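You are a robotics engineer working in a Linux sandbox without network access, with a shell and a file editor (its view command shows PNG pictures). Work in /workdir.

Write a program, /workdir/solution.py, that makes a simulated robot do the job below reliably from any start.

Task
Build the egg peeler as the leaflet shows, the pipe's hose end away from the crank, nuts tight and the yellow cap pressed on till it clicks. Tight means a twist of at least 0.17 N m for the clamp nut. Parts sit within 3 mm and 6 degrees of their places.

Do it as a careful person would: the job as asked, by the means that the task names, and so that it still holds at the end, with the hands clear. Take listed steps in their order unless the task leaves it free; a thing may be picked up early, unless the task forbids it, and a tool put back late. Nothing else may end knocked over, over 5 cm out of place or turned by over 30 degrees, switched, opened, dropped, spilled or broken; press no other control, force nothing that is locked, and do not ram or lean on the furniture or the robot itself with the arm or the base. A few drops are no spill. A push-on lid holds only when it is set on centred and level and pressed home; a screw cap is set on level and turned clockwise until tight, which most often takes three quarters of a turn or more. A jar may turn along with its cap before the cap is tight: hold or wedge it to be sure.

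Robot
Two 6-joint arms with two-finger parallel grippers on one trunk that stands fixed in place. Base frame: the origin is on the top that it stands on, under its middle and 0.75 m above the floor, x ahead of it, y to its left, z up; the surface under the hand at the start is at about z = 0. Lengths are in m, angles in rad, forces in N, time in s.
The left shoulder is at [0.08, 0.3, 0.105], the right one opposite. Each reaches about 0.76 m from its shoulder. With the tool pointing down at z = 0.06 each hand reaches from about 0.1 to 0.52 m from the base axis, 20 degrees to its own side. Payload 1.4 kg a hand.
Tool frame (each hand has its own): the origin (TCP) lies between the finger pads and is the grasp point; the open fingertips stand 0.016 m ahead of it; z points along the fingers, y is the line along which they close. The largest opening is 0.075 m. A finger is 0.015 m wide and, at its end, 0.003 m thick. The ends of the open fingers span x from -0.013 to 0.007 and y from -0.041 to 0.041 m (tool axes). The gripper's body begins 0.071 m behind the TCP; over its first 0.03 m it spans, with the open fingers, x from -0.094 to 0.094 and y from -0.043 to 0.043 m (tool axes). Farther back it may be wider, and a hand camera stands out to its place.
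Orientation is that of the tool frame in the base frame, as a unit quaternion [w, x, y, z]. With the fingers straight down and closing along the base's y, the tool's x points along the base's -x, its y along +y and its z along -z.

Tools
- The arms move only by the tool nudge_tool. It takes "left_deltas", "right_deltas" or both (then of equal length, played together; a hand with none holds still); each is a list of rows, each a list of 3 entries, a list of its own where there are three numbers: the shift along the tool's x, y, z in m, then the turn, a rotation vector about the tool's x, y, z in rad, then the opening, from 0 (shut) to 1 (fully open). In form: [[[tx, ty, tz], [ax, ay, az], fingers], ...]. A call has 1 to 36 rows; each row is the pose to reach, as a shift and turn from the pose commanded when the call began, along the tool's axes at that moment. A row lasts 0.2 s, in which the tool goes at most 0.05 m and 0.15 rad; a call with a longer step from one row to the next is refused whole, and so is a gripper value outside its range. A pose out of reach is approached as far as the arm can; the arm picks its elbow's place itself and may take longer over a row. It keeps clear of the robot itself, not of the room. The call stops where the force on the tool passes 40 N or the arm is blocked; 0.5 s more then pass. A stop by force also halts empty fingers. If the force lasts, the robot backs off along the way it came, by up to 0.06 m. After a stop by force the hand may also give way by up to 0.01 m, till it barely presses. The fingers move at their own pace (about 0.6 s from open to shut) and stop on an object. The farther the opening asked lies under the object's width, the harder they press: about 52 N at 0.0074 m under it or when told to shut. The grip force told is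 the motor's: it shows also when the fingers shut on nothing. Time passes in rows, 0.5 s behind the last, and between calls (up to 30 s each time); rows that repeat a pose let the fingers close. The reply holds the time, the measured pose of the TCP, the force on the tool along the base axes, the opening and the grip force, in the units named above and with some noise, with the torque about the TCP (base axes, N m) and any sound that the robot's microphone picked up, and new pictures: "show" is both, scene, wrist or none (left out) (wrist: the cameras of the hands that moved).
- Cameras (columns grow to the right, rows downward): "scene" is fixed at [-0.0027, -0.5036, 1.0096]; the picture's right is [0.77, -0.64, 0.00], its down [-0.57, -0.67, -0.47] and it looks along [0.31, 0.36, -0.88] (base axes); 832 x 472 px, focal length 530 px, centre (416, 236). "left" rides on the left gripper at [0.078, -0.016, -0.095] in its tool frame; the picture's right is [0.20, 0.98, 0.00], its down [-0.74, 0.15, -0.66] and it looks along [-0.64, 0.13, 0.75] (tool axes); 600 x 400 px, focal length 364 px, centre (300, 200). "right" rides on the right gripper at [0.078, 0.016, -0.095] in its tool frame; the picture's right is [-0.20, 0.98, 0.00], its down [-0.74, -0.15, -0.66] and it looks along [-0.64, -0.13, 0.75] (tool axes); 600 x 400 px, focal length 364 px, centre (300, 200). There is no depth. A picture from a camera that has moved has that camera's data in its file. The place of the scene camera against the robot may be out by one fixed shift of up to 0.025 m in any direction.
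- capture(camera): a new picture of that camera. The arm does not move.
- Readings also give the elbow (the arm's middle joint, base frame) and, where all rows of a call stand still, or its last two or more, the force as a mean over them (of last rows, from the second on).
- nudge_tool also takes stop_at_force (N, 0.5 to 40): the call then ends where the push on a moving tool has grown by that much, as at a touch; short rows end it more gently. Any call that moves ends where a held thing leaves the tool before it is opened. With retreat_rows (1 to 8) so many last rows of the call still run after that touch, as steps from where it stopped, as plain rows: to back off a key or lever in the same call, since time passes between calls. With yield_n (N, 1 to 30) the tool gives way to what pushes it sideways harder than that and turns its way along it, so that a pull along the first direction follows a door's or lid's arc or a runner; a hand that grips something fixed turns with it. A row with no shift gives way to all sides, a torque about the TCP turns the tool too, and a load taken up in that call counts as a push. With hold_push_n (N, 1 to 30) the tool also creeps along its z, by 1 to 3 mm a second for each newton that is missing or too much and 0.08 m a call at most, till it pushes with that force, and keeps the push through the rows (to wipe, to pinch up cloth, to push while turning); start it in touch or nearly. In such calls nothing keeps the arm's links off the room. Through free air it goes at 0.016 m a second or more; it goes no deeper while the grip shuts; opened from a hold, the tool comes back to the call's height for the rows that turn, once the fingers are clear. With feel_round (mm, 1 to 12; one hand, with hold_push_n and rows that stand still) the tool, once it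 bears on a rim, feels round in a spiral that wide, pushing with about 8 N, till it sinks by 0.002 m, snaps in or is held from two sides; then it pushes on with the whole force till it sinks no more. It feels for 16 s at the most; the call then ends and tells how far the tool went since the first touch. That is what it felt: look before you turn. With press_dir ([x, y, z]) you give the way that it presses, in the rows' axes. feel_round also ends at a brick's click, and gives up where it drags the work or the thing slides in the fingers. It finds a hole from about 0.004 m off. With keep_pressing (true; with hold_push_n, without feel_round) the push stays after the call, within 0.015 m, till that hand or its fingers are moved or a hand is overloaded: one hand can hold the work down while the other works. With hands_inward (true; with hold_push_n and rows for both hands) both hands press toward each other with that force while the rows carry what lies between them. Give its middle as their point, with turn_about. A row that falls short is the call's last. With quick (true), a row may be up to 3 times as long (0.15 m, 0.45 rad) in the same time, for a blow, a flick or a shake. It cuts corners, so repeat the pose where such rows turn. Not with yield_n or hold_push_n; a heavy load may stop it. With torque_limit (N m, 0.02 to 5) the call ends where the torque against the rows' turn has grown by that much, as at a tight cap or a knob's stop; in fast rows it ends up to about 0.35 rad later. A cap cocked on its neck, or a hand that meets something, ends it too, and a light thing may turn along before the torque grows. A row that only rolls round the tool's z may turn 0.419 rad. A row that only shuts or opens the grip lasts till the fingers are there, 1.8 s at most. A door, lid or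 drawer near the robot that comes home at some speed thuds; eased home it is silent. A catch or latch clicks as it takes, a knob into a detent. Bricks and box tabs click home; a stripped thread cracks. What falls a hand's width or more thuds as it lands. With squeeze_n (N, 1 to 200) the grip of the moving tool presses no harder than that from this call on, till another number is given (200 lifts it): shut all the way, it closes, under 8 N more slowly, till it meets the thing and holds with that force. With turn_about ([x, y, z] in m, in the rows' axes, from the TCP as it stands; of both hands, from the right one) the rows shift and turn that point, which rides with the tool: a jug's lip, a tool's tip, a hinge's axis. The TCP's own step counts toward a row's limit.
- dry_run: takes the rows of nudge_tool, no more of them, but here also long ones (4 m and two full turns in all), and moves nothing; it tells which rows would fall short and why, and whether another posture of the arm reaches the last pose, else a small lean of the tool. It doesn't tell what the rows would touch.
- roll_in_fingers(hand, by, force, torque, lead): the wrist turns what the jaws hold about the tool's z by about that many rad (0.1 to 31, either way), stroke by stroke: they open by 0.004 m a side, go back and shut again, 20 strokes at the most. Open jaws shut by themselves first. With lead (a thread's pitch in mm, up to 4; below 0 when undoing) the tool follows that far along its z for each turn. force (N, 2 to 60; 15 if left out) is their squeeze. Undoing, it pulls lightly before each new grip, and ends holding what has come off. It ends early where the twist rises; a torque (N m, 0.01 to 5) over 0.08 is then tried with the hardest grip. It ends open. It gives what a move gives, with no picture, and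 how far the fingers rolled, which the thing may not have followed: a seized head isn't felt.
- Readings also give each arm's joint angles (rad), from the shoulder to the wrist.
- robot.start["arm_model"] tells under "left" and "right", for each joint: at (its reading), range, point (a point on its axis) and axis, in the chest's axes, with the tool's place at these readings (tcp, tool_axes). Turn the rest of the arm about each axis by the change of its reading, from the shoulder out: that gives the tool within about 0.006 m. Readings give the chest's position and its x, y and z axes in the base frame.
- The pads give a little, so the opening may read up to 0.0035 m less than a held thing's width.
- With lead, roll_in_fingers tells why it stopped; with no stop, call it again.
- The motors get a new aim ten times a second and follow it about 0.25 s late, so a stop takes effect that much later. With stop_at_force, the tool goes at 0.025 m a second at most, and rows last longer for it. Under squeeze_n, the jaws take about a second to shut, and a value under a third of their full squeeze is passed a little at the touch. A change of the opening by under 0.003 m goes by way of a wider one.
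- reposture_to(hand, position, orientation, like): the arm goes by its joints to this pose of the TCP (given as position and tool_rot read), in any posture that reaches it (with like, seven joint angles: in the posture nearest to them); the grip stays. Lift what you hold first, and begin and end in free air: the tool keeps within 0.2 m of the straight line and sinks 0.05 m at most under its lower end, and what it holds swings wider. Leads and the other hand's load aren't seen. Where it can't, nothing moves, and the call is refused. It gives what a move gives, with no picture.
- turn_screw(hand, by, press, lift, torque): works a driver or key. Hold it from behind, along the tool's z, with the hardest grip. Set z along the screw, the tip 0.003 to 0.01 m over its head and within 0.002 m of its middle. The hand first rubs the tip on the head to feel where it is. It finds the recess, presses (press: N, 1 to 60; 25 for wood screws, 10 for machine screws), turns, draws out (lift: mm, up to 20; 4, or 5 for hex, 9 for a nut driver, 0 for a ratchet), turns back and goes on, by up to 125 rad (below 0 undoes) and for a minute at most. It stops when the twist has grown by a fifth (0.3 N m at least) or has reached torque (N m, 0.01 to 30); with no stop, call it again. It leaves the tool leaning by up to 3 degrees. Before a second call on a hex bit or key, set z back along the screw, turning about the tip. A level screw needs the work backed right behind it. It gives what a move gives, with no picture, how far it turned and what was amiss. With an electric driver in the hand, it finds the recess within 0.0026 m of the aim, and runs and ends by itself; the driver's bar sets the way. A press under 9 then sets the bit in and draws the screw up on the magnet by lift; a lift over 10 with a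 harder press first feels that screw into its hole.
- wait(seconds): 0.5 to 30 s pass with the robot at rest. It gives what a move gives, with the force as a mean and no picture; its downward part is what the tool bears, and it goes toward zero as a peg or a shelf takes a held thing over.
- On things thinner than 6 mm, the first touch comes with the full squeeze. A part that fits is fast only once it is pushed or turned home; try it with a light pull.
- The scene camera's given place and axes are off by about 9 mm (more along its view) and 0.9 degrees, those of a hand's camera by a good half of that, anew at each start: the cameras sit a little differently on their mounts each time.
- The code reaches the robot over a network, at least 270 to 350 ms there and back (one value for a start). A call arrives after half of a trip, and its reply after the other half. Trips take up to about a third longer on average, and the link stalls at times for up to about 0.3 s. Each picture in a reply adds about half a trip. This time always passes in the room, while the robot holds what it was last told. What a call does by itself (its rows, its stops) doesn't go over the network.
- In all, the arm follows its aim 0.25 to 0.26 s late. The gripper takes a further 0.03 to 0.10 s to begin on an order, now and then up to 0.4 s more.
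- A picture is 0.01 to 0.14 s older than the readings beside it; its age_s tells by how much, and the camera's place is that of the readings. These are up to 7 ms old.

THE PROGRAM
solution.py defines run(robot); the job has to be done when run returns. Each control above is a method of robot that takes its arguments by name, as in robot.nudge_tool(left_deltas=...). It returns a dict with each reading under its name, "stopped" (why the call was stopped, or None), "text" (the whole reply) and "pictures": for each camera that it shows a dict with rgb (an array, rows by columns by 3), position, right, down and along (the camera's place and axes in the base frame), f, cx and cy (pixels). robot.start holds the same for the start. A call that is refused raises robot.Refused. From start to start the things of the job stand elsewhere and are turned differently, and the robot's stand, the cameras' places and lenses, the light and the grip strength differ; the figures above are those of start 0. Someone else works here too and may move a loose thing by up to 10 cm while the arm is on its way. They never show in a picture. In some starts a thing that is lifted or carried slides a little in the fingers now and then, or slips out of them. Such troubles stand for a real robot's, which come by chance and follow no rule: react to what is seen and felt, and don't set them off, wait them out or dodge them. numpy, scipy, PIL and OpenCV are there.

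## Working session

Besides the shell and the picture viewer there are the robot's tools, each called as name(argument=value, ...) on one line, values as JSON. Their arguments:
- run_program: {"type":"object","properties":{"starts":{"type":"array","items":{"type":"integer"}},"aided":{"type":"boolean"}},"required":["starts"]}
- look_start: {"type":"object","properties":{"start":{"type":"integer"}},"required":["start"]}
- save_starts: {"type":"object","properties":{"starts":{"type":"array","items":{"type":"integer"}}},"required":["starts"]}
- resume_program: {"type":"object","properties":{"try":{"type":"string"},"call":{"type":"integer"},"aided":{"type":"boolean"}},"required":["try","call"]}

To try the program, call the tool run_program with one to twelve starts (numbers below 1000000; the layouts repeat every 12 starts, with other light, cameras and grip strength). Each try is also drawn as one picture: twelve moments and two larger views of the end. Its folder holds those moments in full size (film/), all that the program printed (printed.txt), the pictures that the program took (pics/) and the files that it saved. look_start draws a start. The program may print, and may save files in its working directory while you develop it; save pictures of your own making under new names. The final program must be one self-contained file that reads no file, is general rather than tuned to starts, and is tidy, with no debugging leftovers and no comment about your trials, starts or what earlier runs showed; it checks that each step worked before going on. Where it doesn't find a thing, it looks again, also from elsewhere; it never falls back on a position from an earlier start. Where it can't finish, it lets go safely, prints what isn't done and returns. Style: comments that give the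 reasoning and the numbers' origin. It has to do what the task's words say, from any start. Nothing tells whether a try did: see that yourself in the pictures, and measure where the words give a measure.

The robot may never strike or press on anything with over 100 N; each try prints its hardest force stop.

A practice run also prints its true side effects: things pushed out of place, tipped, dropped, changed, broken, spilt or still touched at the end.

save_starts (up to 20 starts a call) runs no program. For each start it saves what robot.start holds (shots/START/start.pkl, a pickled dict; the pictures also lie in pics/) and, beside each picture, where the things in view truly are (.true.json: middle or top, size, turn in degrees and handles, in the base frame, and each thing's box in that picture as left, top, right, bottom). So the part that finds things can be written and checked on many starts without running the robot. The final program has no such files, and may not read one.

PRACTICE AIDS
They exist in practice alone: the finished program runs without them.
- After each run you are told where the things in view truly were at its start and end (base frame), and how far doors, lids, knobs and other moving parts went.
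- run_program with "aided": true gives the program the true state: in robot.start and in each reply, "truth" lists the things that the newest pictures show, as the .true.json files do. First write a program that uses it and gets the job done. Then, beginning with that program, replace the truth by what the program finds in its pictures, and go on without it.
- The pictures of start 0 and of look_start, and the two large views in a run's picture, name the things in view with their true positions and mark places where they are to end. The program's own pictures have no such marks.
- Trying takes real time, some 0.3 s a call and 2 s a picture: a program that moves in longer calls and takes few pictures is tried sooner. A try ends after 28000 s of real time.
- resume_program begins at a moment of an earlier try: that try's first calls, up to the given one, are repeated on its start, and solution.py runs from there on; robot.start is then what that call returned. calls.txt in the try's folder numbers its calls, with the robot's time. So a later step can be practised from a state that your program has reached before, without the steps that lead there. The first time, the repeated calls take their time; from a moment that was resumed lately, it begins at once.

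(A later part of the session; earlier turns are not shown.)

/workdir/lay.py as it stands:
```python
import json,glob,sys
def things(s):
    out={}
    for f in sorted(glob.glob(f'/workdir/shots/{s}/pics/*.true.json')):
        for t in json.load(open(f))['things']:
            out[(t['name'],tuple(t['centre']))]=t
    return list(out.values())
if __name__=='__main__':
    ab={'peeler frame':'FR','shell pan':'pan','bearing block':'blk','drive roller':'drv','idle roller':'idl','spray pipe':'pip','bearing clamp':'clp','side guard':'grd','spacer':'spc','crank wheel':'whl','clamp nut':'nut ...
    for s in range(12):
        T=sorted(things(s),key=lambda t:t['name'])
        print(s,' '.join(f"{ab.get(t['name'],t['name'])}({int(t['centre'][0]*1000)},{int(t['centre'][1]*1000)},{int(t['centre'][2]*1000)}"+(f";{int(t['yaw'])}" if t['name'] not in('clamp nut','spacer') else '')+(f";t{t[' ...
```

```bash
cd /workdir && cat mock.py lib.py devtools.py summ.py
```

```text
from devtools import *
import lay
class Mock:
    class Refused(Exception): pass
    def __init__(s,n):
        s.start=pickle.load(open(f'/workdir/shots/{n}/start.pkl','rb')); s.cmd={}; s.gap={}; s.t=0; s.n=0; s.strokes=0; s.presses=0; s.fail=set()
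        for h in HANDS: s.cmd[h]=Arm(h,s.start).reading; s.gap[h]=0.075
    def reposture_to(s,hand,position,orientation,like):
        s.cmd[hand]=pose(Rotation.from_quat(np.roll(orientation,-1)).as_matrix(),position); return s.nudge_tool()
    def dry_run(s,**k): return {'text':'ok'}
    def nudge_tool(s,show='none',**k):
        r={'stopped':None,'pictures':{}}; s.n+=1; s.t+=0.85
        for h in HANDS:
            rows=k.get(h+'_deltas')
            if rows:
                assert len(rows)<=36; s.t+=0.2*len(rows)
                P=np.array([np.eye(4)]+[pose(rot(a),p) for p,a,o in rows]); m=3 if k.get('quick') else 1
                if (strides(P)*0.94).max()>m: raise s.Refused(f'step {strides(P).max():.2f} row {strides(P).argmax()} of {len(rows)}')
                s.cmd[h]=s.cmd[h]@P[-1]; o=rows[-1][2]*0.075
                if o>0: s.gap[h]=o; s.__dict__['o'+h]=o
                else:
                    f=sys._getframe(4); s.gap[h]=f.f_locals['carry'].width-0.001 if f.f_code.co_name=='pick' else s.gap[h] if s.gap[h]<s.__dict__.get('o'+h,0) else max(s.__dict__.get('o'+h,0)-0.0095,0)
                if 'torque_limit' in k:
                    s.strokes+=1
                    if s.strokes>=3: r['stopped']='torque'; s.cmd[h]=s.cmd[h]@inv(P[-1])
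                    if s.strokes==4: s.strokes=0
                if sys._getframe(4).f_code.co_name=='press_home': r['heard']='snap'
                if show!='none': r['pictures'][h]={'rgb':np.full((400,600,3),128,np.uint8),'f':364,'cx':300,'cy':200}; C=s.cmd[h]@camera_mount(h); r['pictures'][h].update(right=C[:3,0],down=C[:3,1],along=C[:3,2])
            x,y,z,w=Rotation.from_matrix(s.cmd[h][:3,:3]).as_quat()
            r.update({h+'_tool_rot':[w,x,y,z],h+'_position':s.cmd[h][:3,3].copy(),h+'_finger_gap':s.gap[h],h+'_contact_force':[0,0,0],h+'_wrist_torque':[0,0,0],h+'_joint angles':[0]*7})
        return r
def fakefit(view,shape,T,prior,blurs=0,hiders=(),expected=None): return Match(T,0.7,view.edges_of(shape,T,hiders,300)[1],np.eye(6)*1e6)
def scene_of(J,s):
    f=f'/workdir/runs/009_start{s}/things.pkl'; sc=J.scene
    TR=truths(pickle.load(open(f'/workdir/runs/009_start{s}/log.pkl','rb')))+lay.things(s); TR=list({(t['name'],*np.round(t['centre'],2)):t for t in TR}.values())
    get=lambda n:[t for t in TR if t['name']==n]
    fr=get('peeler frame')[0]; sc.things.append(Thing(FRAME,shift(*fr['centre'][:2])@turn(EZ,fr['yaw']*DEG)))
    g=min(get('side guard'),key=lambda t:t['centre'][0])['centre']; sc.things.append(Thing(LEAFLET,shift(g[0]+0.12,g[1]+0.27))); d=get('drive roller')[0]
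    t=Thing(TRAY,shift(g[0]-0.055,g[1]-0.05)); t.shape=FITTED_TRAYS['right']; sc.things.append(t)
    Td=shift(*d['centre'])@turn(EZ,d['yaw']*DEG)@shift(x=-0.014); t=Thing(TRAY,laid_flat(Td@turn(EZ,np.pi/2)@shift(0.011,-0.012))); t.shape=FITTED_TRAYS['left']; sc.things.append(t)
    for k in PARTS:
        for t in get(k.name):
            c={'bearing clamp':(0,0,12),'crank wheel':(0,0,10)}.get(k.name,(OFF.get(k.name,0),0,0))
            R=turn(EZ,t['yaw']*DEG)@turn(EY,np.pi/2*(t['tilt']>70 and k in (NUT,SPACER,CAP)))
            th=Thing(k,shift(*t['centre'])@R@shift(*-np.array(c)*MM),1)
            if sc.missing([k]) and not any(th.overlaps(o) for o in sc.of(k)): sc.things.append(th)
    lack=[k.name for k in sc.missing(PARTS)]
    for k in sc.missing(PARTS):
        while sc.missing([k]): sc.things.append(Thing(k,J.stops(k,J.relief(),k.rests[0])[2],1))
    return lack
if __name__=='__main__':
  lib.fit=fakefit; lib.slid=lambda v,s,T,*a:T; lib.rate=lambda v,k,T,h,b,p:fakefit(v,k.shape,T,p,b,h); lib.Lookout.seek=lambda s,k,p:None
  for s in map(int,sys.argv[2:]):
    R=Mock(s); J=Job(R); t0=time.time(); print('==',s,'lack',scene_of(J,s)); out=[]
    def nt(*a):
        if sys.argv[1]=='v' and not a[0].startswith(' ') or sys.argv[1]=='vv': note(*a)
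        if a[0]=='PICK': out.append(f"{a[1].split()[-1][:3]}{a[2][0].upper()}{a[3]:.0f}"+('>' if a[-1] is not False else ''))
        if a[0]=='TURN': out.append(f"t{a[1][0]}{a[2]}")
        if a[0]=='TROUBLE':
            out.append(f"!{a[1]}"[:60])
            if sys.argv[1]!='q': short_trace(a[1]); globals()['TB']=a[1].__traceback__; raise KeyboardInterrupt
    lib.note=nt
    for steps in STAGES:
        try: J.build(steps)
        except Trouble as e: out.append('FAIL')
        except KeyboardInterrupt:
            while TB.tb_next: TB=TB.tb_next
            v=TB.tb_frame.f_locals
            if 'near' in v: k=(v['near']-v['allowed']).min(1).argmax(); note(v['arm'].hand,v['start'],v['goal'],v['near'][k]/MM,len(v['near']),v['tools'][k,[0,-1],:3,3]/MM)
            break
    J.stand_clear() if sys.argv[1]=='q' else 0; print(' '.join(k for k,_ in itertools.groupby(out)),'| t',int(R.t),'calls',R.n,'cpu',int(time.time()-t0),flush=True)
import os; os.environ.setdefault('OPENBLAS_NUM_THREADS','1')
import glob,pickle,time,sys
_src=''.join(open(f).read() for f in sorted(glob.glob('/workdir/src/*.py')))
open('/tmp/all_%d.py'%os.getuid(),'w').write(_src)
exec(compile(_src,'/tmp/all_%d.py'%os.getuid(),'exec'))
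np.set_printoptions(precision=2,suppress=True,linewidth=170)
U=np.array([1000]*3+[1/DEG]*3)
def draw(v,items,s=1,gam=0.8,hiders=()):
    im=np.clip(255*(np.maximum(v.image[:,:,::-1],0)/255.)**gam,0,255).astype(np.uint8); im=cv2.resize(im,None,fx=s,fy=s,interpolation=cv2.INTER_CUBIC)
    for sh,T in items:
        E,_=v.edges_of(sh,T,hiders,3000)
        for u in (v.pixels(apply(T,E[:,:3]))+0.5)*s-0.5: cv2.circle(im,tuple(int(x) for x in np.round(u*16)),9,(255,0,255),-1,cv2.LINE_AA,4)
    return im
def truths(L):
    out={}
    for r in L:
        for t in r.get('truth',[]): out[(t['name'],tuple(np.round(t['centre'],2)))]=t
    return list(out.values())
KINDS={k.name:k for k in PARTS+(FRAME,TRAY,LEAFLET)}
def load_job(robot,s):
    J=Job(robot); C=pickle.load(open(f'/workdir/runs/009_start{s}/cal2.pkl','rb')); L0=pickle.load(open(f'/workdir/shots/{s}/start.pkl','rb'))
    for arm in J.arms:
        arm.first_joints=Arm(arm.hand,L0).joints; arm.measured_mount=C[arm.hand][0]; arm.set_errors(C[arm.hand][1])
    for n,T in pickle.load(open(f'/workdir/runs/009_start{s}/things.pkl','rb')):
        th=Thing(KINDS[n],T if KINDS[n] in PARTS else laid_flat(T),1)
        if n=='tray': th.shape=FITTED_TRAYS['left' if T[1,3]>0 else 'right']
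        J.scene.things.append(th)
    return J
class Fake:
    def __init__(s,n): s.start=pickle.load(open(f'/workdir/shots/{n}/start.pkl','rb'))
def note(*a):
    print(*[(f'{x:.2f}' if isinstance(x,(float,np.floating)) else np.array2string(x,precision=1,suppress_small=True,separator=' ').replace('  ',' ') if isinstance(x,np.ndarray) else x) for x in a])
from lib import *
OFF={'drive roller':14,'idle roller':3.5,'spray pipe':-15.7}
def true_centre(th):
    k=th.kind; c={'bearing clamp':(0,0,12),'crank wheel':(0,0,10)}.get(k.name,(OFF.get(k.name,0),0,0)); return apply(th.pose,np.array(c)*MM)
def report(sc,TR):
    used=set(); out=[]
    for th in sc.things:
        if th.kind not in PARTS: out.append(f'{th.kind.name[:4]}{th.belief:.2f}@{th.place[0]*1000:.0f},{th.place[1]*1000:.0f},{heading(th.pose[:,0])/DEG:.0f}'); continue
        c=true_centre(th); C=[(np.linalg.norm(c-t['centre']),i) for i,t in enumerate(TR) if t['name']==th.kind.name]
        d,i=min(C) if C else (9,-1); nm=th.kind.name.split()[-1][:4]
        if d<0.02: used.add(i); out.append(f'{nm}{th.belief:.2f}'+(f'({d*1000:.0f})' if d>0.004 else ''))
        else: out.append(f'!!{nm}{th.belief:.2f}@{c[0]*1000:.0f},{c[1]*1000:.0f},{c[2]*1000:.0f}')
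    print('  ',' '.join(out)); print('   MISSED',[(t['name'],t['centre']) for i,t in enumerate(TR) if i not in used and t['name'] in KINDS and 'frame' not in t['name']],'lack',[k.name for k in sc.missing(PARTS)])
class Spy:
    """wraps the robot: keeps replies"""
    def __init__(s,r): s._r=r; s.start=r.start; s.Refused=r.Refused; s.log=[r.start]; s.n=0
    def __getattr__(s,n):
        f=getattr(s._r,n)
        def g(**kw):
            r=f(**kw); s.n+=n!='dry_run'; r['call']=(s.n,n,{k:v for k,v in kw.items() if 'deltas' not in k}); s.log.append(r); return r
        return g
import io
class _P(pickle.Pickler):
    def persistent_id(s,o):
        if isinstance(o,Kind): return ('k',o.name)
        if isinstance(o,Shape):
            for k in KINDS.values():
                if k.shape is o: return ('s',k.name)
            for h,x in FITTED_TRAYS.items():
                if x is o: return ('t',h)
        if isinstance(o,(Spy,Fake)): return ('r',0)
        if isinstance(o,(View,Overhead,Relief)): return ('n',0)
class _U(pickle.Unpickler):
    def persistent_load(s,p): return {'k':lambda:KINDS[p[1]],'s':lambda:KINDS[p[1]].shape,'t':lambda:FITTED_TRAYS[p[1]],'r':lambda:s.robot,'n':lambda:None}[p[0]]()
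def save_job(J,f):
    with open(f,'wb') as o: _P(o).dump(J)
def open_job(f,robot):
    with open(f,'rb') as o: u=_U(o); u.robot=robot; J=u.load()
    for a in J.arms: a.__dict__.setdefault('setbacks',[]); a.__dict__.setdefault('width',0.)
    for p in J.viewpoints.values(): p.__dict__.setdefault('freshness',np.ones(len(p.postures)))
    return J
def views_of(L,J):
    V=[]
    for r in L[1:]:
        for arm in J.arms:
            if arm.hand in r.get('pictures',{}): arm.read(r); V.append(View(r['pictures'][arm.hand],arm,arm.joints,arm.gap)); V[-1].n=r['call'][0]
    return V
import traceback
def short_trace(e):
    fr=traceback.extract_tb(e.__traceback__); print('EXC',repr(e)[:300],' < '.join(f'{f.name}:{f.lineno}' for f in fr[::-1][:5]),'|',fr[-1].line)
def resumed(robot,f,n):
    robot=Spy(robot); robot.n=n; J=open_job('/workdir/runs/'+f,robot); return robot,J
def mark(J,name=None):
    save_job(J,f'job{J.robot.n}.pkl'); print('MARK',J.robot.n,name or '')
def last_truth(robot,name):
    for r in robot.log[::-1]:
        T=[t for t in r.get('truth',[]) if name in t['name']]
        if T: return [(t['centre'],t['yaw'],t.get('tilt')) for t in T]
def dump(robot): pickle.dump(robot.log,open('log.pkl','wb'))
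import lib, copy as _copy
class Spy2(Spy):
    """also snapshots the job at every picture, keeps pictures as JPEG, logs notes to a file"""
    job=None
    def __getattr__(s,n):
        f=getattr(s._r,n)
        def g(**kw):
            r=f(**kw); s.n+=n!='dry_run'; q=dict(r); q['call']=(s.n,n,{k:(v if 'deltas' not in k else (len(v),v[-1])) for k,v in kw.items()}); s.t=r.get('t',getattr(s,'t',0))
            if r.get('pictures'):
                q['pictures']={h:dict(p,rgb=cv2.imencode('.jpg',p['rgb'],[cv2.IMWRITE_JPEG_QUALITY,96,cv2.IMWRITE_JPEG_SAMPLING_FACTOR,cv2.IMWRITE_JPEG_SAMPLING_FACTOR_444])[1]) for h,p in r['pictures'].items()}
                J=_copy.copy(s.job); J.viewpoints={}; J.pictures=None; J.sightings=[]; b=io.BytesIO(); _P(b).dump(J); q['job']=b.getvalue()
            if r.get('heard') or (r.get('stopped') and 'torque' not in r['stopped'] and 'amount asked' not in r['stopped']): lib.note('   !',r.get('heard') or '',(r.get('stopped') or '')[:150])
            q['aims']={a.hand:a.aim for a in s.job.arms}; q['rows']={k:v for k,v in kw.items() if 'deltas' in k}; s.write(q); s.last=r; return r
        return g
    def write(s,q):
        with open('log.pkl','ab') as f: pickle.dump(q,f)
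ALLSTEPS=[st for steps in STAGES for st in steps]
_pid=_P.persistent_id; _pl=_U.persistent_load
_P.persistent_id=lambda s,o: ('st',ALLSTEPS.index(o)) if isinstance(o,Step) else _pid(s,o)
_U.persistent_load=lambda s,p: ALLSTEPS[p[1]] if p[0]=='st' else _pl(s,p)
def state(L,n,back=0):
    """job and views at the last picture call <= n"""
    r=[r for r in L[1:] if 'job' in r and r['call'][0]<=n][-1-back]; u=_U(io.BytesIO(r['job'])); u.robot=None; J=u.load(); V=[]
    for arm in J.arms:
        arm.read(r)
        if arm.hand in r['pictures']: V.append(View(dict(r['pictures'][arm.hand],rgb=cv2.imdecode(r['pictures'][arm.hand]['rgb'],1)),arm,arm.joints,arm.gap))
    J.reply=r
    return J,V
def load_log(run):
    f=open(glob.glob(f'/workdir/runs/{run}/log.pkl')[0],'rb'); L=[]
    while True:
        try: L.append(pickle.load(f))
        except Exception: return L[0] if isinstance(L[0],list) else L
def drive(robot,quick=0,stages=None,final=True,then=None):
    spy=Spy2(robot); out=open('notes.txt','w',buffering=1); brief=[]; lib.QUICK=quick
    def note_(*a):
        s=' '.join((f'{x:.2f}' if isinstance(x,(float,np.floating)) else '['+' '.join(f'{y:.1f}' for y in x)+']' if isinstance(x,np.ndarray) else str(x)) for x in a)
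        out.write(f'{spy.n} {spy.__dict__.get("t",0):.0f} {s}\n')
        if a[0]=='TROUBLE': brief.append(f'{spy.n}:{str(a[1])[:70]}')
    lib.note=note_; t0=time.time()
    J=spy.job=Job(spy); spy.write({k:v for k,v in robot.start.items() if k!='pictures'})
    try:
        J.survey(); note_('SURVEYED',[(t.kind.name.split()[-1],int(t.place[0]*1000),int(t.place[1]*1000),round(t.belief,2)) for t in J.scene.things],'lack',[k.name for k in J.scene.missing(PARTS)])
        for i,steps in enumerate(STAGES):
        if then: then(J)
    except Exception as e:
        short_trace(e); out.write(traceback.format_exc())
    try:
        J.stand_clear()
        if final:
            for k in range(2): J.look_at(around(apply(J.scene.frame.pose,FRAME.shape.body),0.02),J.arms)
            J.park(J.arms)
    except Exception as e: short_trace(e)
    print('done',len(J.done),'calls',spy.n,'t',spy.t,'real',int(time.time()-t0),'|',' | '.join(brief)[:600])
import sys,re,glob
for d in sorted(glob.glob(f'/workdir/runs/{sys.argv[1]}*'),key=lambda d:int(d.split('start')[1])):
    out=[]; 
    try: lines=open(d+'/notes.txt').read().split('\n')
    except OSError: continue
    for l in lines:
        m=re.match(r'(\d+) (\d+) +(.*)',l)
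        if not m: continue
        n,t,s=m.groups(); v=lambda k=3,i=0:' '.join(re.findall(r'\[([^]]*)\]',s)[i].split()[:k])
        if s.startswith('PICK'):
            w=re.match(r'PICK (.*) (left|right) (\S+)',s); out.append(f"\n {n}/{t}s {w[1].split()[-1]} {w[2][0].upper()}{float(w[3]):.0f}"+('' if s.endswith('False') else '>'))
        elif s.startswith('down'): out.append(f'd{v().split()[2]}')
        elif s.startswith('wriggled'): out.append(f'w{v().split()[2]}')
        elif s.startswith('seated'): out.append(f'ok{s.split("[")[0].split()[-2]}({v()})')
        elif s.startswith('TROUBLE'): out.append(f'!!{n}:{s[8:48]}')
        elif s.startswith('!'): out.append(f'[{n}:{re.sub(r"stopped in row . .(left|right) hand.: ","",s[1:].strip())[:45]}]')
        elif s.startswith('load'):
            x=[float(a) for a in v(6).split()]
            if max(map(abs,x[:3]))>4 or max(map(abs,x[3:]))>4 or float(s.split()[1])<0.35: out.append(f'<{n}:load {s.split()[1]} {max(map(abs,x[:3])):.0f}mm {max(map(abs,x[3:])):.0f}d>')
        elif s.startswith('TURN'): out.append('T'+s.split()[1][0]+s.split()[2][:-3])
        elif s.startswith('TIGHT'): out.append('tight'+s.split()[1])
        elif s.startswith('SURVEYED'): out.append(f'survey {t}s lack'+s.split('lack')[1])
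        elif s.startswith('PUT'): out.append('putback')
    o=' '.join(out)
    if len(sys.argv)>2: o='\n'.join(l for i,l in enumerate(o.split('\n')) if i==0 or re.search(r'!!|\[\d|<| w-?\d|putback',l))
    print('==',d.split('/')[-1],o,'\n end',n,t)
```

```bash
cd /workdir && cat src/j_hands.py
```

```text
# ---------------------------------------------------------------- the leaflet

class Step:
    """A kind of part goes on a seat (mm, in the frame). It first meets what guides it `entry` mm
    higher, is lowered as far as `release`, and lies at `rest` when the fingers have left it."""

    def __init__(self, kind, place, entry, release=0, rest=0):
        self.kind, self.seat = kind, shift(*np.array(place) * MM)
        self.entry, self.release, self.rest = entry * MM, release * MM, rest * MM


MIDDLE = sum(PIERS) / 2
STAGES = [[Step(PAN, (MIDDLE, 0, 30), 66)],
          [Step(BLOCK, (x, 0, 63), 50) for x in PIERS],
          [Step(DRIVE, (MIDDLE, -ROLLER_Y, 62.5), 18)],
          [Step(IDLER, (MIDDLE, ROLLER_Y, 62.5), 18, 11)],  # no finger fits between the rollers
          [Step(CLAMP, (x, 0, 96), 24) for x in PIERS],
          [Step(NUT, (x, y * STUD_Y, 93), 14, 6, 6) for x in PIERS for y in BOTH],  # it rests on the thread
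          [Step(GUARD, (MIDDLE, y * GUARD_Y, 81.3), 22) for y in BOTH],
          [Step(SPACER, (*SPINDLE_XY, 61), 58)],
          [Step(WHEEL, (*SPINDLE_XY, 84), 32)],
          [Step(CAP, (*SPINDLE_XY, 104), 10, 2.5)],  # it meets its catch there
          [Step(PIPE, (MIDDLE, 0, 132), 14)]]


# ---------------------------------------------------------------- taking parts and putting them down

# The fingers come square to a part with what its pinch has to spare; at a cost, with half of it.
# Where they can't get square to it they come at a slant, and tip it into line as they close.
Approach = namedtuple("Approach", "slant spare cost")
APPROACHES = [Approach(shift(z=8 * MM) @ turn(EX, angle * DEG) @ shift(z=-8 * MM), spare, cost) for angle, spare, cost
              in ((0, 1, 0), (0, 0.5, 2), (-14, 1.7, 2.5), (14, 1.7, 2.5), (-26, 2.2, 4), (26, 2.2, 4))]

# One carry of a part: `grasp` is the tool's pose in the part's frame, and `stop` the place on
# the table where it is to be put down for another grasp, or None if it goes to its seat.
Carry = namedtuple("Carry", "cost arm grasp approach width spare stop")


def leaning_poses(kind, T):
    """Poses in which a part leans by 24 degrees on its lower edge, and falls back to T when let
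    go (the spacer, the tallest, tips over at 40). So a part that lies on its side can be stood
    up without tilting the hand by 45 degrees, at which its body would meet the table."""
    found = []
    for angle in np.arange(0, 360, 45) * DEG:
        U = nudged(T, np.r_[0, 0, 0, 24 * DEG * np.cos(angle), 24 * DEG * np.sin(angle), 0])
        found.append(shift(z=apply(T, kind.shape.corners)[:, 2].min() - apply(U, kind.shape.corners)[:, 2].min()) @ U)
    return found


class Hands(Lookout):

    def __init__(self, robot):
        super().__init__(robot)
        self.regrasps = 0  # since a part was last fitted; each makes the next dearer

    def taking_costs(self, kind, T, reliefs, approach=APPROACHES[0]):
        """[arm, grasp, symmetry], for a part that lies at T."""
        grasps = GRASPS[kind]
        tools, gaps = grasps.tools @ approach.slant, grasps.width + approach.spare * grasps.spare
        return approach.cost + np.array([grasp_costs(arm, T, tools, gaps, relief, 0.012)
                                         for arm, relief in zip(self.arms, reliefs)])

    def seating_costs(self, arm, step, tools, widths, relief, lenient=False):
        goal, rise = self.scene.frame.pose @ shift(z=step.release) @ step.seat, step.entry - step.release + 5 * MM
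        return 1.5 * grasp_costs(arm, goal, tools, widths + 4 * MM, relief, rise, lenient)

    def stops(self, kind, relief, rest):
        """Poses, well spread, in which a part can rest free on the table or on a tray: most of them
        within easy reach of both arms, and some of each alone. The table is only known to reach
        as far to the sides as the arms' feet and the trays."""
        sides = [-0.35, 0.35] + [tray.place[1] + 0.15 * side for tray in self.scene.of(TRAY) for side in BOTH]
        poses = headings_of(kind, rest, 0.2 * kind.radius)
        reach = np.array([np.linalg.norm(CELLS - BASE[hand], axis=1) for hand in HANDS])
        cramped = np.maximum(0.22 - reach.min(0), 0) + np.maximum(0.19 - np.linalg.norm(CELLS, axis=1), 0)
        wishes = [np.abs(reach.max(0) - 0.37)] * max(3, 14 // len(poses)) + list(np.abs(reach - 0.3) + 0.1 * reach[::-1])
        found = []
        for T in poses:
            X = CELLS[:, None] + apply(T, thinned(kind.shape.edges, 120)[:, :3])
            ground = relief.under(X).min(1)
            free = (relief.under(X, 14).max(1) < ground + 0.5 * MM) & (ground < 9 * MM)
            free &= (X[..., 1].min(1) > min(sides)) & (X[..., 1].max(1) < max(sides)) & (X[..., 0].min(1) > 0.02)
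            for wish in wishes:
                if free.any():
                    k = np.where(free, wish + 2 * cramped, np.inf).argmin()
                    found.append(shift(*CELLS[k, :2], ground[k]) @ T)
                    free &= np.linalg.norm(CELLS - CELLS[k], axis=1) > 0.07
        return found

    def detours(self, thing):
        """Stops for a thing, and for each the number of the one in whose pose it comes to rest."""
        kind, relief = thing.kind, self.relief(None, [thing])
        stops = self.stops(kind, relief, kind.rests[0])
        ends = list(range(len(stops)))
        if thing.pose[2, 2] < 0.5:
            for end in ends[:3]:
                leaning = leaning_poses(kind, stops[end])
                stops, ends = stops + leaning, ends + [end] * len(leaning)
            stops += self.stops(kind, relief, kind.rest_like(thing.pose))[::2]
            ends += range(len(ends), len(stops))
        return stops, ends

    def plan(self, thing, step, detours=True):
        """The first carry of the cheapest way to get a thing to its seat. Where no grasp suits
        both ends, that way leads over one or two stops on the table."""
        grasps, reliefs = GRASPS[thing.kind], [self.relief(arm, [thing]) for arm in self.arms]
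        onward = np.array([self.seating_costs(arm, step, grasps.tools, grasps.width, relief).min(1)
                           for arm, relief in zip(self.arms, reliefs)])
        take = self.taking_costs(thing.kind, thing.pose, reliefs)[None]
        if (take[0].min(2) + onward).min() > onward.min() + 3:
            take = np.array([self.taking_costs(thing.kind, thing.pose, reliefs, way) for way in APPROACHES])
        first = take.min((0, 3)) + grasps.cost
        stops, via, regrasp = [], np.zeros(onward.shape, int), 3.5 + 1.5 * self.regrasps
        if detours and (first + onward).min() > first.min() + regrasp + (grasps.cost + onward).min() + 1:
            stops, ends = self.detours(thing)
            there = np.array([self.taking_costs(thing.kind, T, reliefs).min(2) for T in stops])
            for _ in range(2 * bool(stops)):
                from_stop = regrasp + (there[ends] + grasps.cost + onward).min((1, 2))
                ways = np.concatenate([onward[None], there + from_stop[:, None, None]])
                via, onward = np.where(ways.argmin(0) > 0, ways.argmin(0), via), ways.min(0)
        a, k = np.unravel_index((first + onward).argmin(), first.shape)
        way, symmetry = np.unravel_index(take[:, a, k].argmin(), take[:, a, k].shape)
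        return Carry(first[a, k] + onward[a, k], self.arms[a], grasps.tools[k, symmetry] @ APPROACHES[way].slant,
                     APPROACHES[way], grasps.width[k], grasps.spare[k], [None, *stops][via[a, k]])

    def over(self, arm, T, height):
        """The posture that has the tool so much over T. Where the wrist can't keep it upright, or
        the hand would near its own arm, that height is made by leaning the whole arm back."""
        limit = max(crowding(arm.hand, arm.joints_for(T)) + MM, -4 * MM)
        for share in (1, 0.75, 0.5, 0.25, 0):
            q = arm.joints_for(shift(z=share * height) @ T)
            if arm.ease(q) > 0.03 and not crowding(arm.hand, q) > limit:
                break
        return q - [0, (1 - share) * height / np.linalg.norm((T[:3, 3] - BASE[arm.hand])[:2]), 0, 0, 0, 0]

    def rise(self, arm, height):
        path = through(np.array([arm.joints, self.over(arm, arm.tool, height / 2), self.over(arm, arm.tool, height)]), 4)
        return self.play({arm: paced(arm.hand, path, 0.3)})

    def descend(self, arm, T):
        self.settle(arm, arm.true_tool(self.over(arm, T, 0.02)), 1.8 * MM)
        self.glide(arm, T)
        self.settle(arm, T, 1.4 * MM)

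    def sink(self, arm, T, stride):
        """Go straight down toward T by strides, till the hand is there or something holds it up;
        tell which. The arm gives by about 2 mm a newton, so a stride also bounds the push."""
        height = arm.tool[2, 3] - T[2, 3]
        while height > 0:
            height = height - stride if height > 1.3 * stride else 0
            if not self.glide(arm, shift(z=height) @ T, 0.12, keep=0) or arm.tool[2, 3] - T[2, 3] > height + 4.5 * MM:
                return False
        return True

    def refit(self, view, thing, reach):
        """A picture tells little of how far away a thin part is, but it can't lie under the ground."""
        hiders = self.scene.hiders(view, thing.pose, thing.kind.radius, [thing] + self.scene.of(TRAY))
        matches = [rate(view, thing.kind, T, hiders, (6, 4, 2.5, 1.5, 0.8), leeway(6, 2, 4, 8))
                   for T in (thing.pose, slid(view, thing.shape, thing.pose, reach, hiders))]
        match = max(matches, key=lambda match: match.score)
        corners = apply(match.pose, thing.shape.corners)
        lowest = corners[corners[:, 2].argmin()]
        sunk = self.scene.ground(lowest[:2]) - lowest[2] - MM
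        if 0 < sunk < 6 * MM:
            sight = match.pose[:3, 3] - view.eye
            raised = rate(view, thing.kind, shift(*sight * sunk / sight[2]) @ match.pose, hiders, (1.5, 0.8),
                          leeway(6, 0.2, 0.3, 8))
            return raised if raised.score > 0.8 * match.score else match
        return match

    def inspect(self, thing, arm, reach):
        """Bring a thing's pose up to date from where the hand is, unless little of it is in sight."""
        match = self.refit(self.look(arm), thing, reach)
        note(" see", thing.kind.name, arm.hand, match.score, match.share, gap_between(match.pose, thing.pose) * U)
        if match.share > 0.12:
            if match.score < 0.33:
                raise Missing(thing)
            thing.pose = match.pose

    def approach(self, thing, step):
        """Hover over a thing, and settle on a carry that the robot can make."""
        arm = None
        for _ in range(14):
            carry = self.plan(thing, step)
            if not np.isfinite(carry.cost):
                break
            T = thing.pose @ carry.grasp
            if carry.arm is not arm:
                arm = carry.arm
                arm.opening = 1.0
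                self.go(arm, self.over(arm, T, 0.075))
                self.inspect(thing, arm, 0.015)
                continue
            arm.opening = min((carry.width + carry.approach.spare * carry.spare) / FULL_GAP, 1)
            if self.can_reach(arm, arm.joints_for(T)):
                return carry
            arm.setbacks.append(T)
        raise Awkward(thing)

    def pick(self, thing, step):
        carry = self.approach(thing, step)
        arm = carry.arm
        note("PICK", thing.kind.name, arm.hand, carry.cost, thing.place / MM, carry.grasp[:3, 3] / MM, (thing.pose @ carry.grasp)[:3, 2] * 10, carry.stop is not None and carry.stop[:3, 3] / MM)
        self.grip(arm, arm.opening * FULL_GAP)  # up here, the fingers sweep nothing along as they narrow
        self.go(arm, self.over(arm, thing.pose @ carry.grasp, 0.03))
        before = thing.pose
        self.inspect(thing, arm, 0.004)
        thing.pose = thing.kind.nearest(thing.pose, before)
        T = thing.pose @ carry.grasp
        self.descend(arm, T)
        self.grip(arm, 0)
        note(" gap", arm.gap / MM, carry.width / MM, "off", gap_between(arm.tool, T) * U)
        if not (arm.grips and -2 * MM < carry.width - arm.gap < 4 * MM):  # the pads give by up to 3.5 mm
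            arm.setbacks.append(T)
            self.let_go(arm)
            raise Trouble(f"the fingers missed the {thing.kind.name}")
        arm.load, arm.width, arm.spare, arm.taken_at, thing.held = thing, arm.gap, carry.spare, arm.tool, True
        arm.hold = inv(arm.tool) @ T @ carry.approach.slant @ inv(carry.grasp)
        self.lift_clear(arm)
        return carry

    def lift_clear(self, arm):
        """Go straight up till the hand and its load are off all pegs, studs and slots."""
        sunk = -clearance(self.relief(), arm.tool[None], arm.gap, 2, arm.load_points())[0]
        self.rise(arm, np.clip(sunk + 0.012, 0.028, 0.09))

    def let_go(self, arm):
        """Open, by no more than there is room for, and go up."""
        self.relax(arm)
        wide = arm.gap + max(1.3 * arm.spare, 6 * MM)
        self.grip(arm, wide if clearance(self.relief(), arm.tool[None], wide, 1)[0] > 0 else arm.gap + 6 * MM)
        if arm.load:
            arm.load.pose, arm.load.held, arm.load = arm.tool @ arm.hold, False, None
        self.rise(arm, 0.04)

    def fit_load(self, view):
        """Find the held part in the picture. The pads centre it and set it square to them, but
        it may have slid down between them, and pivoted about the line on which they close."""
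        arm = view.arm
        if not arm.grips:
            raise Trouble(f"the {arm.load.kind.name} has slipped out")
        axes = np.kron(np.eye(2), view.tool[:3, :3])
        pivot = 4 if arm.load.kind.radius > 0.03 else 1.5  # a small part has no lever to be turned by
        prior = axes @ np.diag(1 / np.r_[np.array([3, 0.4, 2]) * MM, np.array([1.5, pivot, 1.5]) * DEG] ** 2) @ axes.T
        hiders = self.scene.hiders(view, view.tool @ arm.hold, arm.load.kind.radius, self.scene.of(TRAY))
        down = -view.tool[2, :3] * [1, 0, 1]
        best = best_worth = None
        for drop, angle in itertools.product(np.arange(0, 31, 5) * MM, np.array([0, -9, 9, -19, 19, -30, 30]) * DEG):
            T = view.tool @ turn(EY, angle) @ shift(*drop * down) @ arm.hold
            match = fit(view, arm.load.shape, T, prior, (9, 6, 4, 2.5, 1.5, 0.8), hiders)
            worth = match.score * ramp(match.share, 0.05, 0.2) - 0.07 * bool(drop) - 0.12 * bool(angle)
            if best is None:
                best, best_worth = match, match.score
            elif worth > best_worth:
                best, best_worth = match, worth
            if best_worth > 0.5:
                break
        hold = arm.load.kind.nearest(inv(view.tool) @ best.pose, arm.hold)
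        note("  load", best.score, best.share, gap_between(hold, arm.hold) * U)
        if best.score > 0.3:
            arm.hold = hold

    def set_down(self, arm, stop):
        """Stand the load on the table: at that stop, or else where it suits the way it is held."""
        thing, relief = arm.load, self.relief(arm)
        self.regrasps += 1
        for height in (0.05, 0.014):
            T = self.cheapest(arm, [stop], relief)
            if T is None:
                T = self.cheapest(arm, self.detours(thing)[0], relief)
            if T is None:
                return self.put_back(arm)
            stop = T @ arm.hold
            self.go(arm, self.over(arm, T, height))
            self.fit_load(self.look(arm))
        T = thing.kind.nearest(stop, arm.tool @ arm.hold) @ inv(arm.hold)
        self.settle(arm, shift(z=8 * MM) @ T, 2.5 * MM)
        self.sink(arm, shift(z=-2.5 * MM) @ T, 6 * MM)
        note("SET", thing.kind.name, stop[:3, 3] / MM, gap_between(arm.tool, T) * U, self.stopped[:60])
        self.let_go(arm)
        thing.pose = self.scene.at_rest(thing.kind, stop)

    def put_back(self, arm):
        """Lower a load that sits askew in the fingers where it came from, till it touches."""
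        note("PUT BACK")
        self.go(arm, self.over(arm, arm.taken_at, 0.06))
        self.sink(arm, arm.taken_at, 7 * MM)
        self.let_go(arm)

    def cheapest(self, arm, places, relief):
        """The best tool pose that has the load at one of the places, if there is any."""
        tools = (GRASPS[arm.load.kind].symmetries @ inv(arm.hold))[None]
        options = [(cost, T @ tool) for T in places for cost, tool in
                   zip(grasp_costs(arm, T, tools, np.array([arm.width + 6 * MM]), relief, 0.015, True)[0], tools[0])]
        cost, T = min(options, key=lambda option: option[0], default=(np.inf, None))
        return T if np.isfinite(cost) else None
```

```bash
cd /workdir && cat src/k_fit.py src/l_job.py
```

```text
# ---------------------------------------------------------------- fitting parts to the frame

class Fitter(Hands):

    def seat_pose(self, step, height):
        return self.scene.frame.pose @ shift(z=height) @ step.seat

    def seating(self, arm, step):
        """The best tool pose for putting the load, as it is held now, on its seat."""
        tools = (GRASPS[step.kind].symmetries @ inv(arm.hold))[None]
        cost = self.seating_costs(arm, step, tools, np.array([arm.width]), self.relief(arm), True)[0]
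        tools = self.seat_pose(step, 0) @ tools[0]
        if not np.isfinite(cost.min()):
            arm.setbacks += [T for T in tools[::1 + len(tools) // 12] if T[2, 2] < -0.3]
            raise Trouble(f"the {step.kind.name} can't be fitted as it is held")
        return tools[np.argmin(cost + 0.5 * np.linalg.norm(tools[:, :3, :3] - arm.tool[:3, :3], axis=(1, 2)))]

    def onto(self, arm, step, height):
        """The tool pose that has the load so much over its seat, turned no more than it must be."""
        return step.kind.nearest(self.seat_pose(step, height), arm.tool @ arm.hold) @ inv(arm.hold)

    def off_seat(self, step, T, height):
        """How far a part at T is from being so much over its seat: a shift and a turn."""
        return gap_between(T, step.kind.nearest(self.seat_pose(step, height), T))

    def clear_view(self, view):
        """That view if it shows enough of the frame past the load, else one from a little aside."""
        arm, whole, relief = view.arm, self.scene.assembly(), self.relief(view.arm)

        def worth(q):
            imagined = copy.copy(view)
            imagined.joints = q
            imagined.refresh()
            return min(imagined.edges_of(whole, self.scene.frame.pose, arm.held(imagined), 300)[1], 0.4)

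        if worth(view.joints) > 0.22:
            return view
        options = [(0.0, view.joints)]
        for far, angle in itertools.product((0.05, 0.09, 0.14), np.arange(0, 360, 45) * DEG):
            q = self.over(arm, shift(far * np.cos(angle), far * np.sin(angle)) @ view.tool, 0.015)
            if arm.ease(q) > 0.03 and crowding(arm.hand, q) < -0.01 \
                    and clearance(relief, arm.true_tool(q[None]), arm.gap, 6, arm.load_points()) > 0.012:
                options.append((worth(q) - 1.5 * far, q))
        self.go(arm, max(options, key=lambda option: option[0])[1])
        return self.look(arm)

    def bring(self, arm, step):
        """Carry the load to just over its seat; tell how well the frame's place is known there."""
        self.go(arm, self.over(arm, shift(z=step.entry) @ self.seating(arm, step), 0.035))
        view = self.look(arm)
        self.fit_load(view)
        known = self.place_frame(self.clear_view(view))
        self.go(arm, arm.joints_for(shift(z=step.entry + 5 * MM) @ self.seating(arm, step)))
        return known

    def line_up(self, arm, step, known):
        """Hold the load 3 mm over its entry, within the millimetre of play that the parts have."""
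        for _ in range(3):
            view = self.look(arm)
            self.fit_load(view)
            before, known = self.scene.frame.pose, self.fit_frame(view, known)
            self.settle(arm, self.onto(arm, step, step.entry + 3 * MM), 1.2 * MM)
            note("  off", self.off_seat(step, arm.tool @ arm.hold, step.entry + 3 * MM) * U)
            if FRAME.apart(self.scene.frame.pose, before) < 1.2 * MM:
                break

    def height(self, arm, step):
        return self.off_seat(step, arm.tool @ arm.hold, 0)[2]

    def along_guide(self, arm, step, height):
        """Like `onto`, but straight under a load that has entered: its guide knows best."""
        return shift(*self.off_seat(step, arm.tool @ arm.hold, 0)[:2]) @ self.onto(arm, step, height)

    def lower(self, arm, step):
        """Lower the load, most gently where it enters, and tell whether it went all the way. If
        its seat is to bear it, it is pushed there with 3.5 N."""
        inside = max(step.entry - 12 * MM, step.release)
        way = self.onto if self.height(arm, step) > step.entry else self.along_guide
        if self.sink(arm, way(arm, step, inside), 5 * MM) \
                and self.sink(arm, self.along_guide(arm, step, step.release), 12 * MM) \
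                and step.release < step.rest + 5 * MM:
            self.push(arm, self.along_guide(arm, step, step.release), 3.5)
        note(" down", self.off_seat(step, arm.tool @ arm.hold, step.release) * U, arm.force, self.stopped[:60])
        self.fit_load(self.look(arm))
        off = self.off_seat(step, arm.tool @ arm.hold, step.release)
        return np.linalg.norm(off[:2]) < 5 * MM and off[2] < 4 * MM and np.linalg.norm(off[3:]) < 4 * DEG

    def rub(self, arm, step, way, force):
        """Rub a load that has caught to and fro by 3.5 mm, in the frame's direction `way`, on lines
        less than its play apart, till it drops. Friction has it trail the aim, which makes up for that."""
        top, lag = self.height(arm, step), 3 * MM
        middle, way = self.onto(arm, step, top), self.scene.frame.pose[:3, :3] @ way
        for line in np.array([0, 0, 1.4, 2.8, 4.2, 0, -1.4, -2.8, -4.2]) * MM:
            way = -way
            aside = line * np.cross(way, EZ) * np.sign(way @ self.scene.frame.pose[:3, :2].sum(1))
            if not self.push(arm, shift(*way * (3.5 * MM + lag) + aside) @ middle, force):
                break
            note("   rub", self.off_seat(step, arm.tool @ arm.hold, top) * U, lag / MM, arm.force)
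            if self.height(arm, step) < top - 3 * MM:
                break
            lag = np.clip(3.5 * MM + lag - way @ (arm.tool - middle)[:3, 3], MM, 9 * MM)
        self.relax(arm)

    def insert(self, arm, step):
        for _ in range(3):
            self.line_up(arm, step, self.bring(arm, step))
            for way, force in ((EY, 2.5), (EX, 3.5), (EY, 5), (None, 0)):
                if self.lower(arm, step):
                    return
                off = self.off_seat(step, arm.tool @ arm.hold, 0)
                if way is None or np.linalg.norm(off[3:]) > 6 * DEG or np.linalg.norm(off[:2]) > 7 * MM:
                    break
                self.rub(arm, step, way, force)
            self.relax(arm)
            self.rise(arm, step.entry + 0.012 - self.height(arm, step))
        arm.setbacks.append(self.onto(arm, step, 0))
        raise Trouble(f"the {step.kind.name} does not go onto its seat")

    def see_on_seat(self, view, thing, step, expected):
        """Find a part that has been let go at its seat, or has stuck on the way down to it."""
        hiders = self.scene.hiders(view, self.seat_pose(step, 0), thing.kind.radius, [thing] + self.scene.of(TRAY))
        best = None
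        for height in [expected, *np.arange(0, step.entry + 5 * MM, 5 * MM)]:
            match = rate(view, thing.kind, self.seat_pose(step, height), hiders, (5, 3, 1.5, 0.8), leeway(1, 3, 2, 2))
            if best is None or match.score > best.score + 0.08:
                best = match
            if best.score > 0.6:
                break
        note(" seated", thing.kind.name, best.score, best.share, self.off_seat(step, best.pose, expected) * U)
        return best

    def check_seat(self, arm, thing, step):
        """Count a part as fitted if it is seen within the task's 3 mm and safely within its 6 degrees."""
        thing.pose = self.seat_pose(step, step.rest)
        for _ in range(2):
            view = self.look(arm)
            self.place_frame(view)
            match = self.see_on_seat(view, thing, step, step.rest)
            off = self.off_seat(step, match.pose, step.rest)
            if match.score > 0.33 and np.linalg.norm(off[:3]) < 3 * MM and np.linalg.norm(off[3:]) < 5 * DEG:
                thing.seat, thing.pose = shift(z=step.rest) @ step.seat, self.seat_pose(step, step.rest)
                return
            self.rise(arm, 0.03)
        if match.score < 0.33:
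            raise Missing(thing)
        thing.pose = match.pose
        raise Trouble(f"the {thing.kind.name} is not down on its seat")

    def plan_strokes(self, nut, step):
        """The arm, and the tool poses over the nut's seat, of the longest easy clockwise stroke.
        The hand stays 2.5 mm high, so that the pads cover the nut all along its 6 mm of thread."""
        leans = turns(1, np.pi + np.arange(-50, 51, 5) * DEG) @ shift(PAD_MIDDLE, 0, -11 * MM)
        tools = shift(z=2.5 * MM) @ turns(2, -np.arange(0, 2 * np.pi, STROKE_STEP)) @ leans[:, None]
        best = (0,)
        for arm in self.arms:
            cost = np.tile(grasp_costs(arm, self.seat_pose(step, 0), tools, np.full(len(tools), NUT_OPENING),
                                       self.relief(arm, [nut]), 0.004), 2)
            for n in range(4, 20):
                worst = sliding_window_view(cost, n, axis=1).max(-1)
                k, first = np.unravel_index(worst.argmin(), worst.shape)
                worth = (n - 1) / (2.5 + worst[k, first])
                if worth > best[0]:
                    best = worth, arm, tools[k, np.arange(first, first + n) % tools.shape[1]]
        if len(best) == 1:
            raise Trouble("no hand can turn the nut")
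        return best[1:]

    def stroke(self, arm, tools):
        """Turn the nut through these poses or till it resists, open and go back; tell how far
        it went, and whether its twist stopped it."""
        self.settle(arm, tools[0], 1.8 * MM)
        start, path = arm.tool, arm.joints_for(tools)
        path += joint_angles(arm.hand, arm.aim) - arm.joints
        rows = np.linspace(0, len(path) - 1, int(strides(tools).sum() / 0.93) + 2)
        ahead = [np.interp(rows, np.arange(len(path)), angles) for angles in path.T]
        arm.opening = 0.0
        self.play({arm: np.array([arm.aim, *tool_pose(arm.hand, np.transpose(ahead))[1:]])}, torque_limit=NUT_TWIST)
        turned, stopped = -gap_between(arm.tool, start)[5], self.stopped
        note("   stroke", turned / DEG, gap_between(arm.tool, start)[:3] / MM, arm.gap / MM, arm.torque[2], stopped[:70])
        if not arm.grips or (stopped and "torque" not in stopped):
            raise Trouble("the fingers came off the nut")
        arm.opening = NUT_OPENING / FULL_GAP
        back = path[max(int(turned / STROKE_STEP - 0.5), 0)::-1]
        self.play({arm: np.array([arm.aim, *paced(arm.hand, np.r_[[joint_angles(arm.hand, arm.aim)], back], 2.4)])},
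                  quick=True)
        return turned, bool(stopped)

    def tighten(self, nut, step):
        arm, tools = self.plan_strokes(nut, step)
        note("TURN", arm.hand, len(tools) * 7.5 - 7.5, (self.seat_pose(step, 0) @ tools[0])[:3, 2] * 10, tools[0][:3, 3] / MM)
        arm.opening = NUT_OPENING / FULL_GAP
        self.go(arm, self.over(arm, self.seat_pose(step, 0) @ tools[len(tools) // 2], 0.03))
        self.place_frame(self.look(arm))
        tools = self.seat_pose(step, 0) @ tools
        self.go(arm, self.over(arm, tools[0], 0.022))
        self.descend(arm, tools[0])
        total, held_fast = 0.0, 0
        while held_fast < 2:  # the second stroke in a row that the twist stops has to stop at once
            if total > 11 * 2 * np.pi or (QUICK and total > QUICK):
                if QUICK:
                    return self.rise(arm, 0.04)
                raise Trouble("the nut turns without getting tight")
            turned, resisted = self.stroke(arm, tools)
            total += turned + 5 * DEG
            held_fast = resisted * (held_fast + 1 if turned < 15 * DEG else 1)
        self.rise(arm, 0.04)
        nut.seat = step.seat
        view = self.look(arm)
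        self.place_frame(view)
        match = self.see_on_seat(view, nut, step, 0)
        note("TIGHT", total / 2 / np.pi)
        if match.score < 0.33 or self.off_seat(step, match.pose, 0)[2] > 2.5 * MM:
            raise Trouble("the nut resists before it is down")

    def press_home(self, arm, step):
        """Press the cap on while the fingers keep it level, 3 N harder each time; its catch takes about 11 N."""
        T = self.along_guide(arm, step, self.height(arm, step) - MM)
        for force in range(7, 29, 3):
            self.push(arm, T, force)
            note("  press", force, arm.force, self.off_seat(step, arm.tool @ arm.hold, 0) * U, self.heard, self.stopped[:60])
            if "snap" in self.heard or "click" in self.heard:
                return
        arm.setbacks.append(T)
        raise Trouble("the cap has not clicked")


STROKE_STEP = 7.5 * DEG
NUT_OPENING = 0.029  # 3 mm to spare on each side of a nut
NUT_TWIST = 0.32  # the task's 0.17 N m, and up to 0.1 N m that the wrist's friction adds to the reading
QUICK = 0


# ---------------------------------------------------------------- the job

class Job(Fitter):

    def __init__(self, robot):
        super().__init__(robot)
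        self.placed = {}  # the part that is on each step's seat
        self.done = set()

    def choose(self, steps):
        """Of the parts and seats that are left of one stage, the pair to begin with."""
        kind = steps[0].kind
        if not self.scene.loose(kind):
            self.seek(kind, [])
        things = self.scene.loose(kind)
        if not things:
            raise Trouble(f"no {kind.name} is to be seen")
        if len(things) == len(steps) == 1:
            return things[0], steps[0]
        costs = np.minimum([[self.plan(thing, step, False).cost for step in steps] for thing in things], 15)
        i, j = min(zip(*linear_sum_assignment(costs)), key=lambda pair: costs[pair])
        return things[i], steps[j]

    def advance(self, steps):
        """Do one of these steps, or bring a part nearer to its seat."""
        step = next((step for step in steps if step in self.placed), None)
        if step is None:
            thing, step = self.choose(steps)
            carry = self.pick(thing, step)
            if carry.stop is not None:
                return self.set_down(carry.arm, carry.stop)
            self.heard = ""
            self.insert(carry.arm, step)
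            if step.kind is CAP:
                self.press_home(carry.arm, step)
            self.let_go(carry.arm)
            if step.kind is not CAP:  # its click has told that it is home
                self.check_seat(carry.arm, thing, step)
            self.placed[step], self.regrasps = thing, 0
        thing = self.placed[step]
        if step.kind is NUT:
            self.tighten(thing, step)
        thing.seat, thing.pose = step.seat, self.seat_pose(step, 0)
        self.done.add(step)

    def free_hands(self):
        """Take each hand off whatever it is at. A load that has slipped out is returned, with the
        way that it was carried."""
        lost = []
        for arm in self.arms:
            if arm.load and not arm.grips:
                lost.append((arm.load, np.linspace(arm.load.place, (arm.tool @ arm.hold)[:3, 3], 8)))
                arm.load = None
            if not arm.load and arm.opening == 0:
                self.let_go(arm)
            elif clearance(self.relief(), arm.tool[None], arm.gap, 4, arm.load_points()) < 0.012:
                self.relax(arm)
                self.lift_clear(arm)
        return lost

    def recover(self, trouble):
        """Get back to empty hands and a true picture of the table."""
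        lost = self.free_hands()
        thing = getattr(trouble, "thing", None)
        if thing is self.scene.frame:
            self.seek_frame()
        elif thing is not None and thing in self.scene.things:
            lost.append((thing, [thing.place]))
            if isinstance(trouble, Missing):
                self.scene.mirages.append(thing)
        for thing, _ in lost:
            self.scene.things.remove(thing)
        for arm in self.arms:
            if arm.load:
                self.fit_load(self.look(arm))
                self.set_down(arm, arm.load.pose)
        for thing, places in lost:
            self.seek(thing.kind, places)

    def build(self, steps):
        """Do one stage of the leaflet, taking up again whatever goes wrong."""
        trouble = None
        for _ in range(8 + 4 * len(steps)):
            try:
                if trouble:
                    self.recover(trouble)
                    trouble = None
                self.advance([step for step in steps if step not in self.done])
            except Trouble as new:
                note("TROUBLE", new)
                trouble = new
            if self.done.issuperset(steps):
                return
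        raise trouble or Trouble(f"the {steps[0].kind.name} can't be brought to its seat")

    def stand_clear(self):
        self.free_hands()
        for arm in self.arms:
            if arm.load:
                self.put_back(arm)
        self.park(self.arms)


def run(robot):
    job = Job(robot)
    try:
        job.survey()
        for steps in STAGES:
            job.build(steps)
    except Trouble as trouble:
        left = [step.kind.name for steps in STAGES for step in steps if step not in job.done]
        print(f"Gave up, as {trouble}. Not done: {', '.join(left)}.")
    try:
        job.stand_clear()
    except Trouble as trouble:
        print(f"The hands are not clear: {trouble}.")
```

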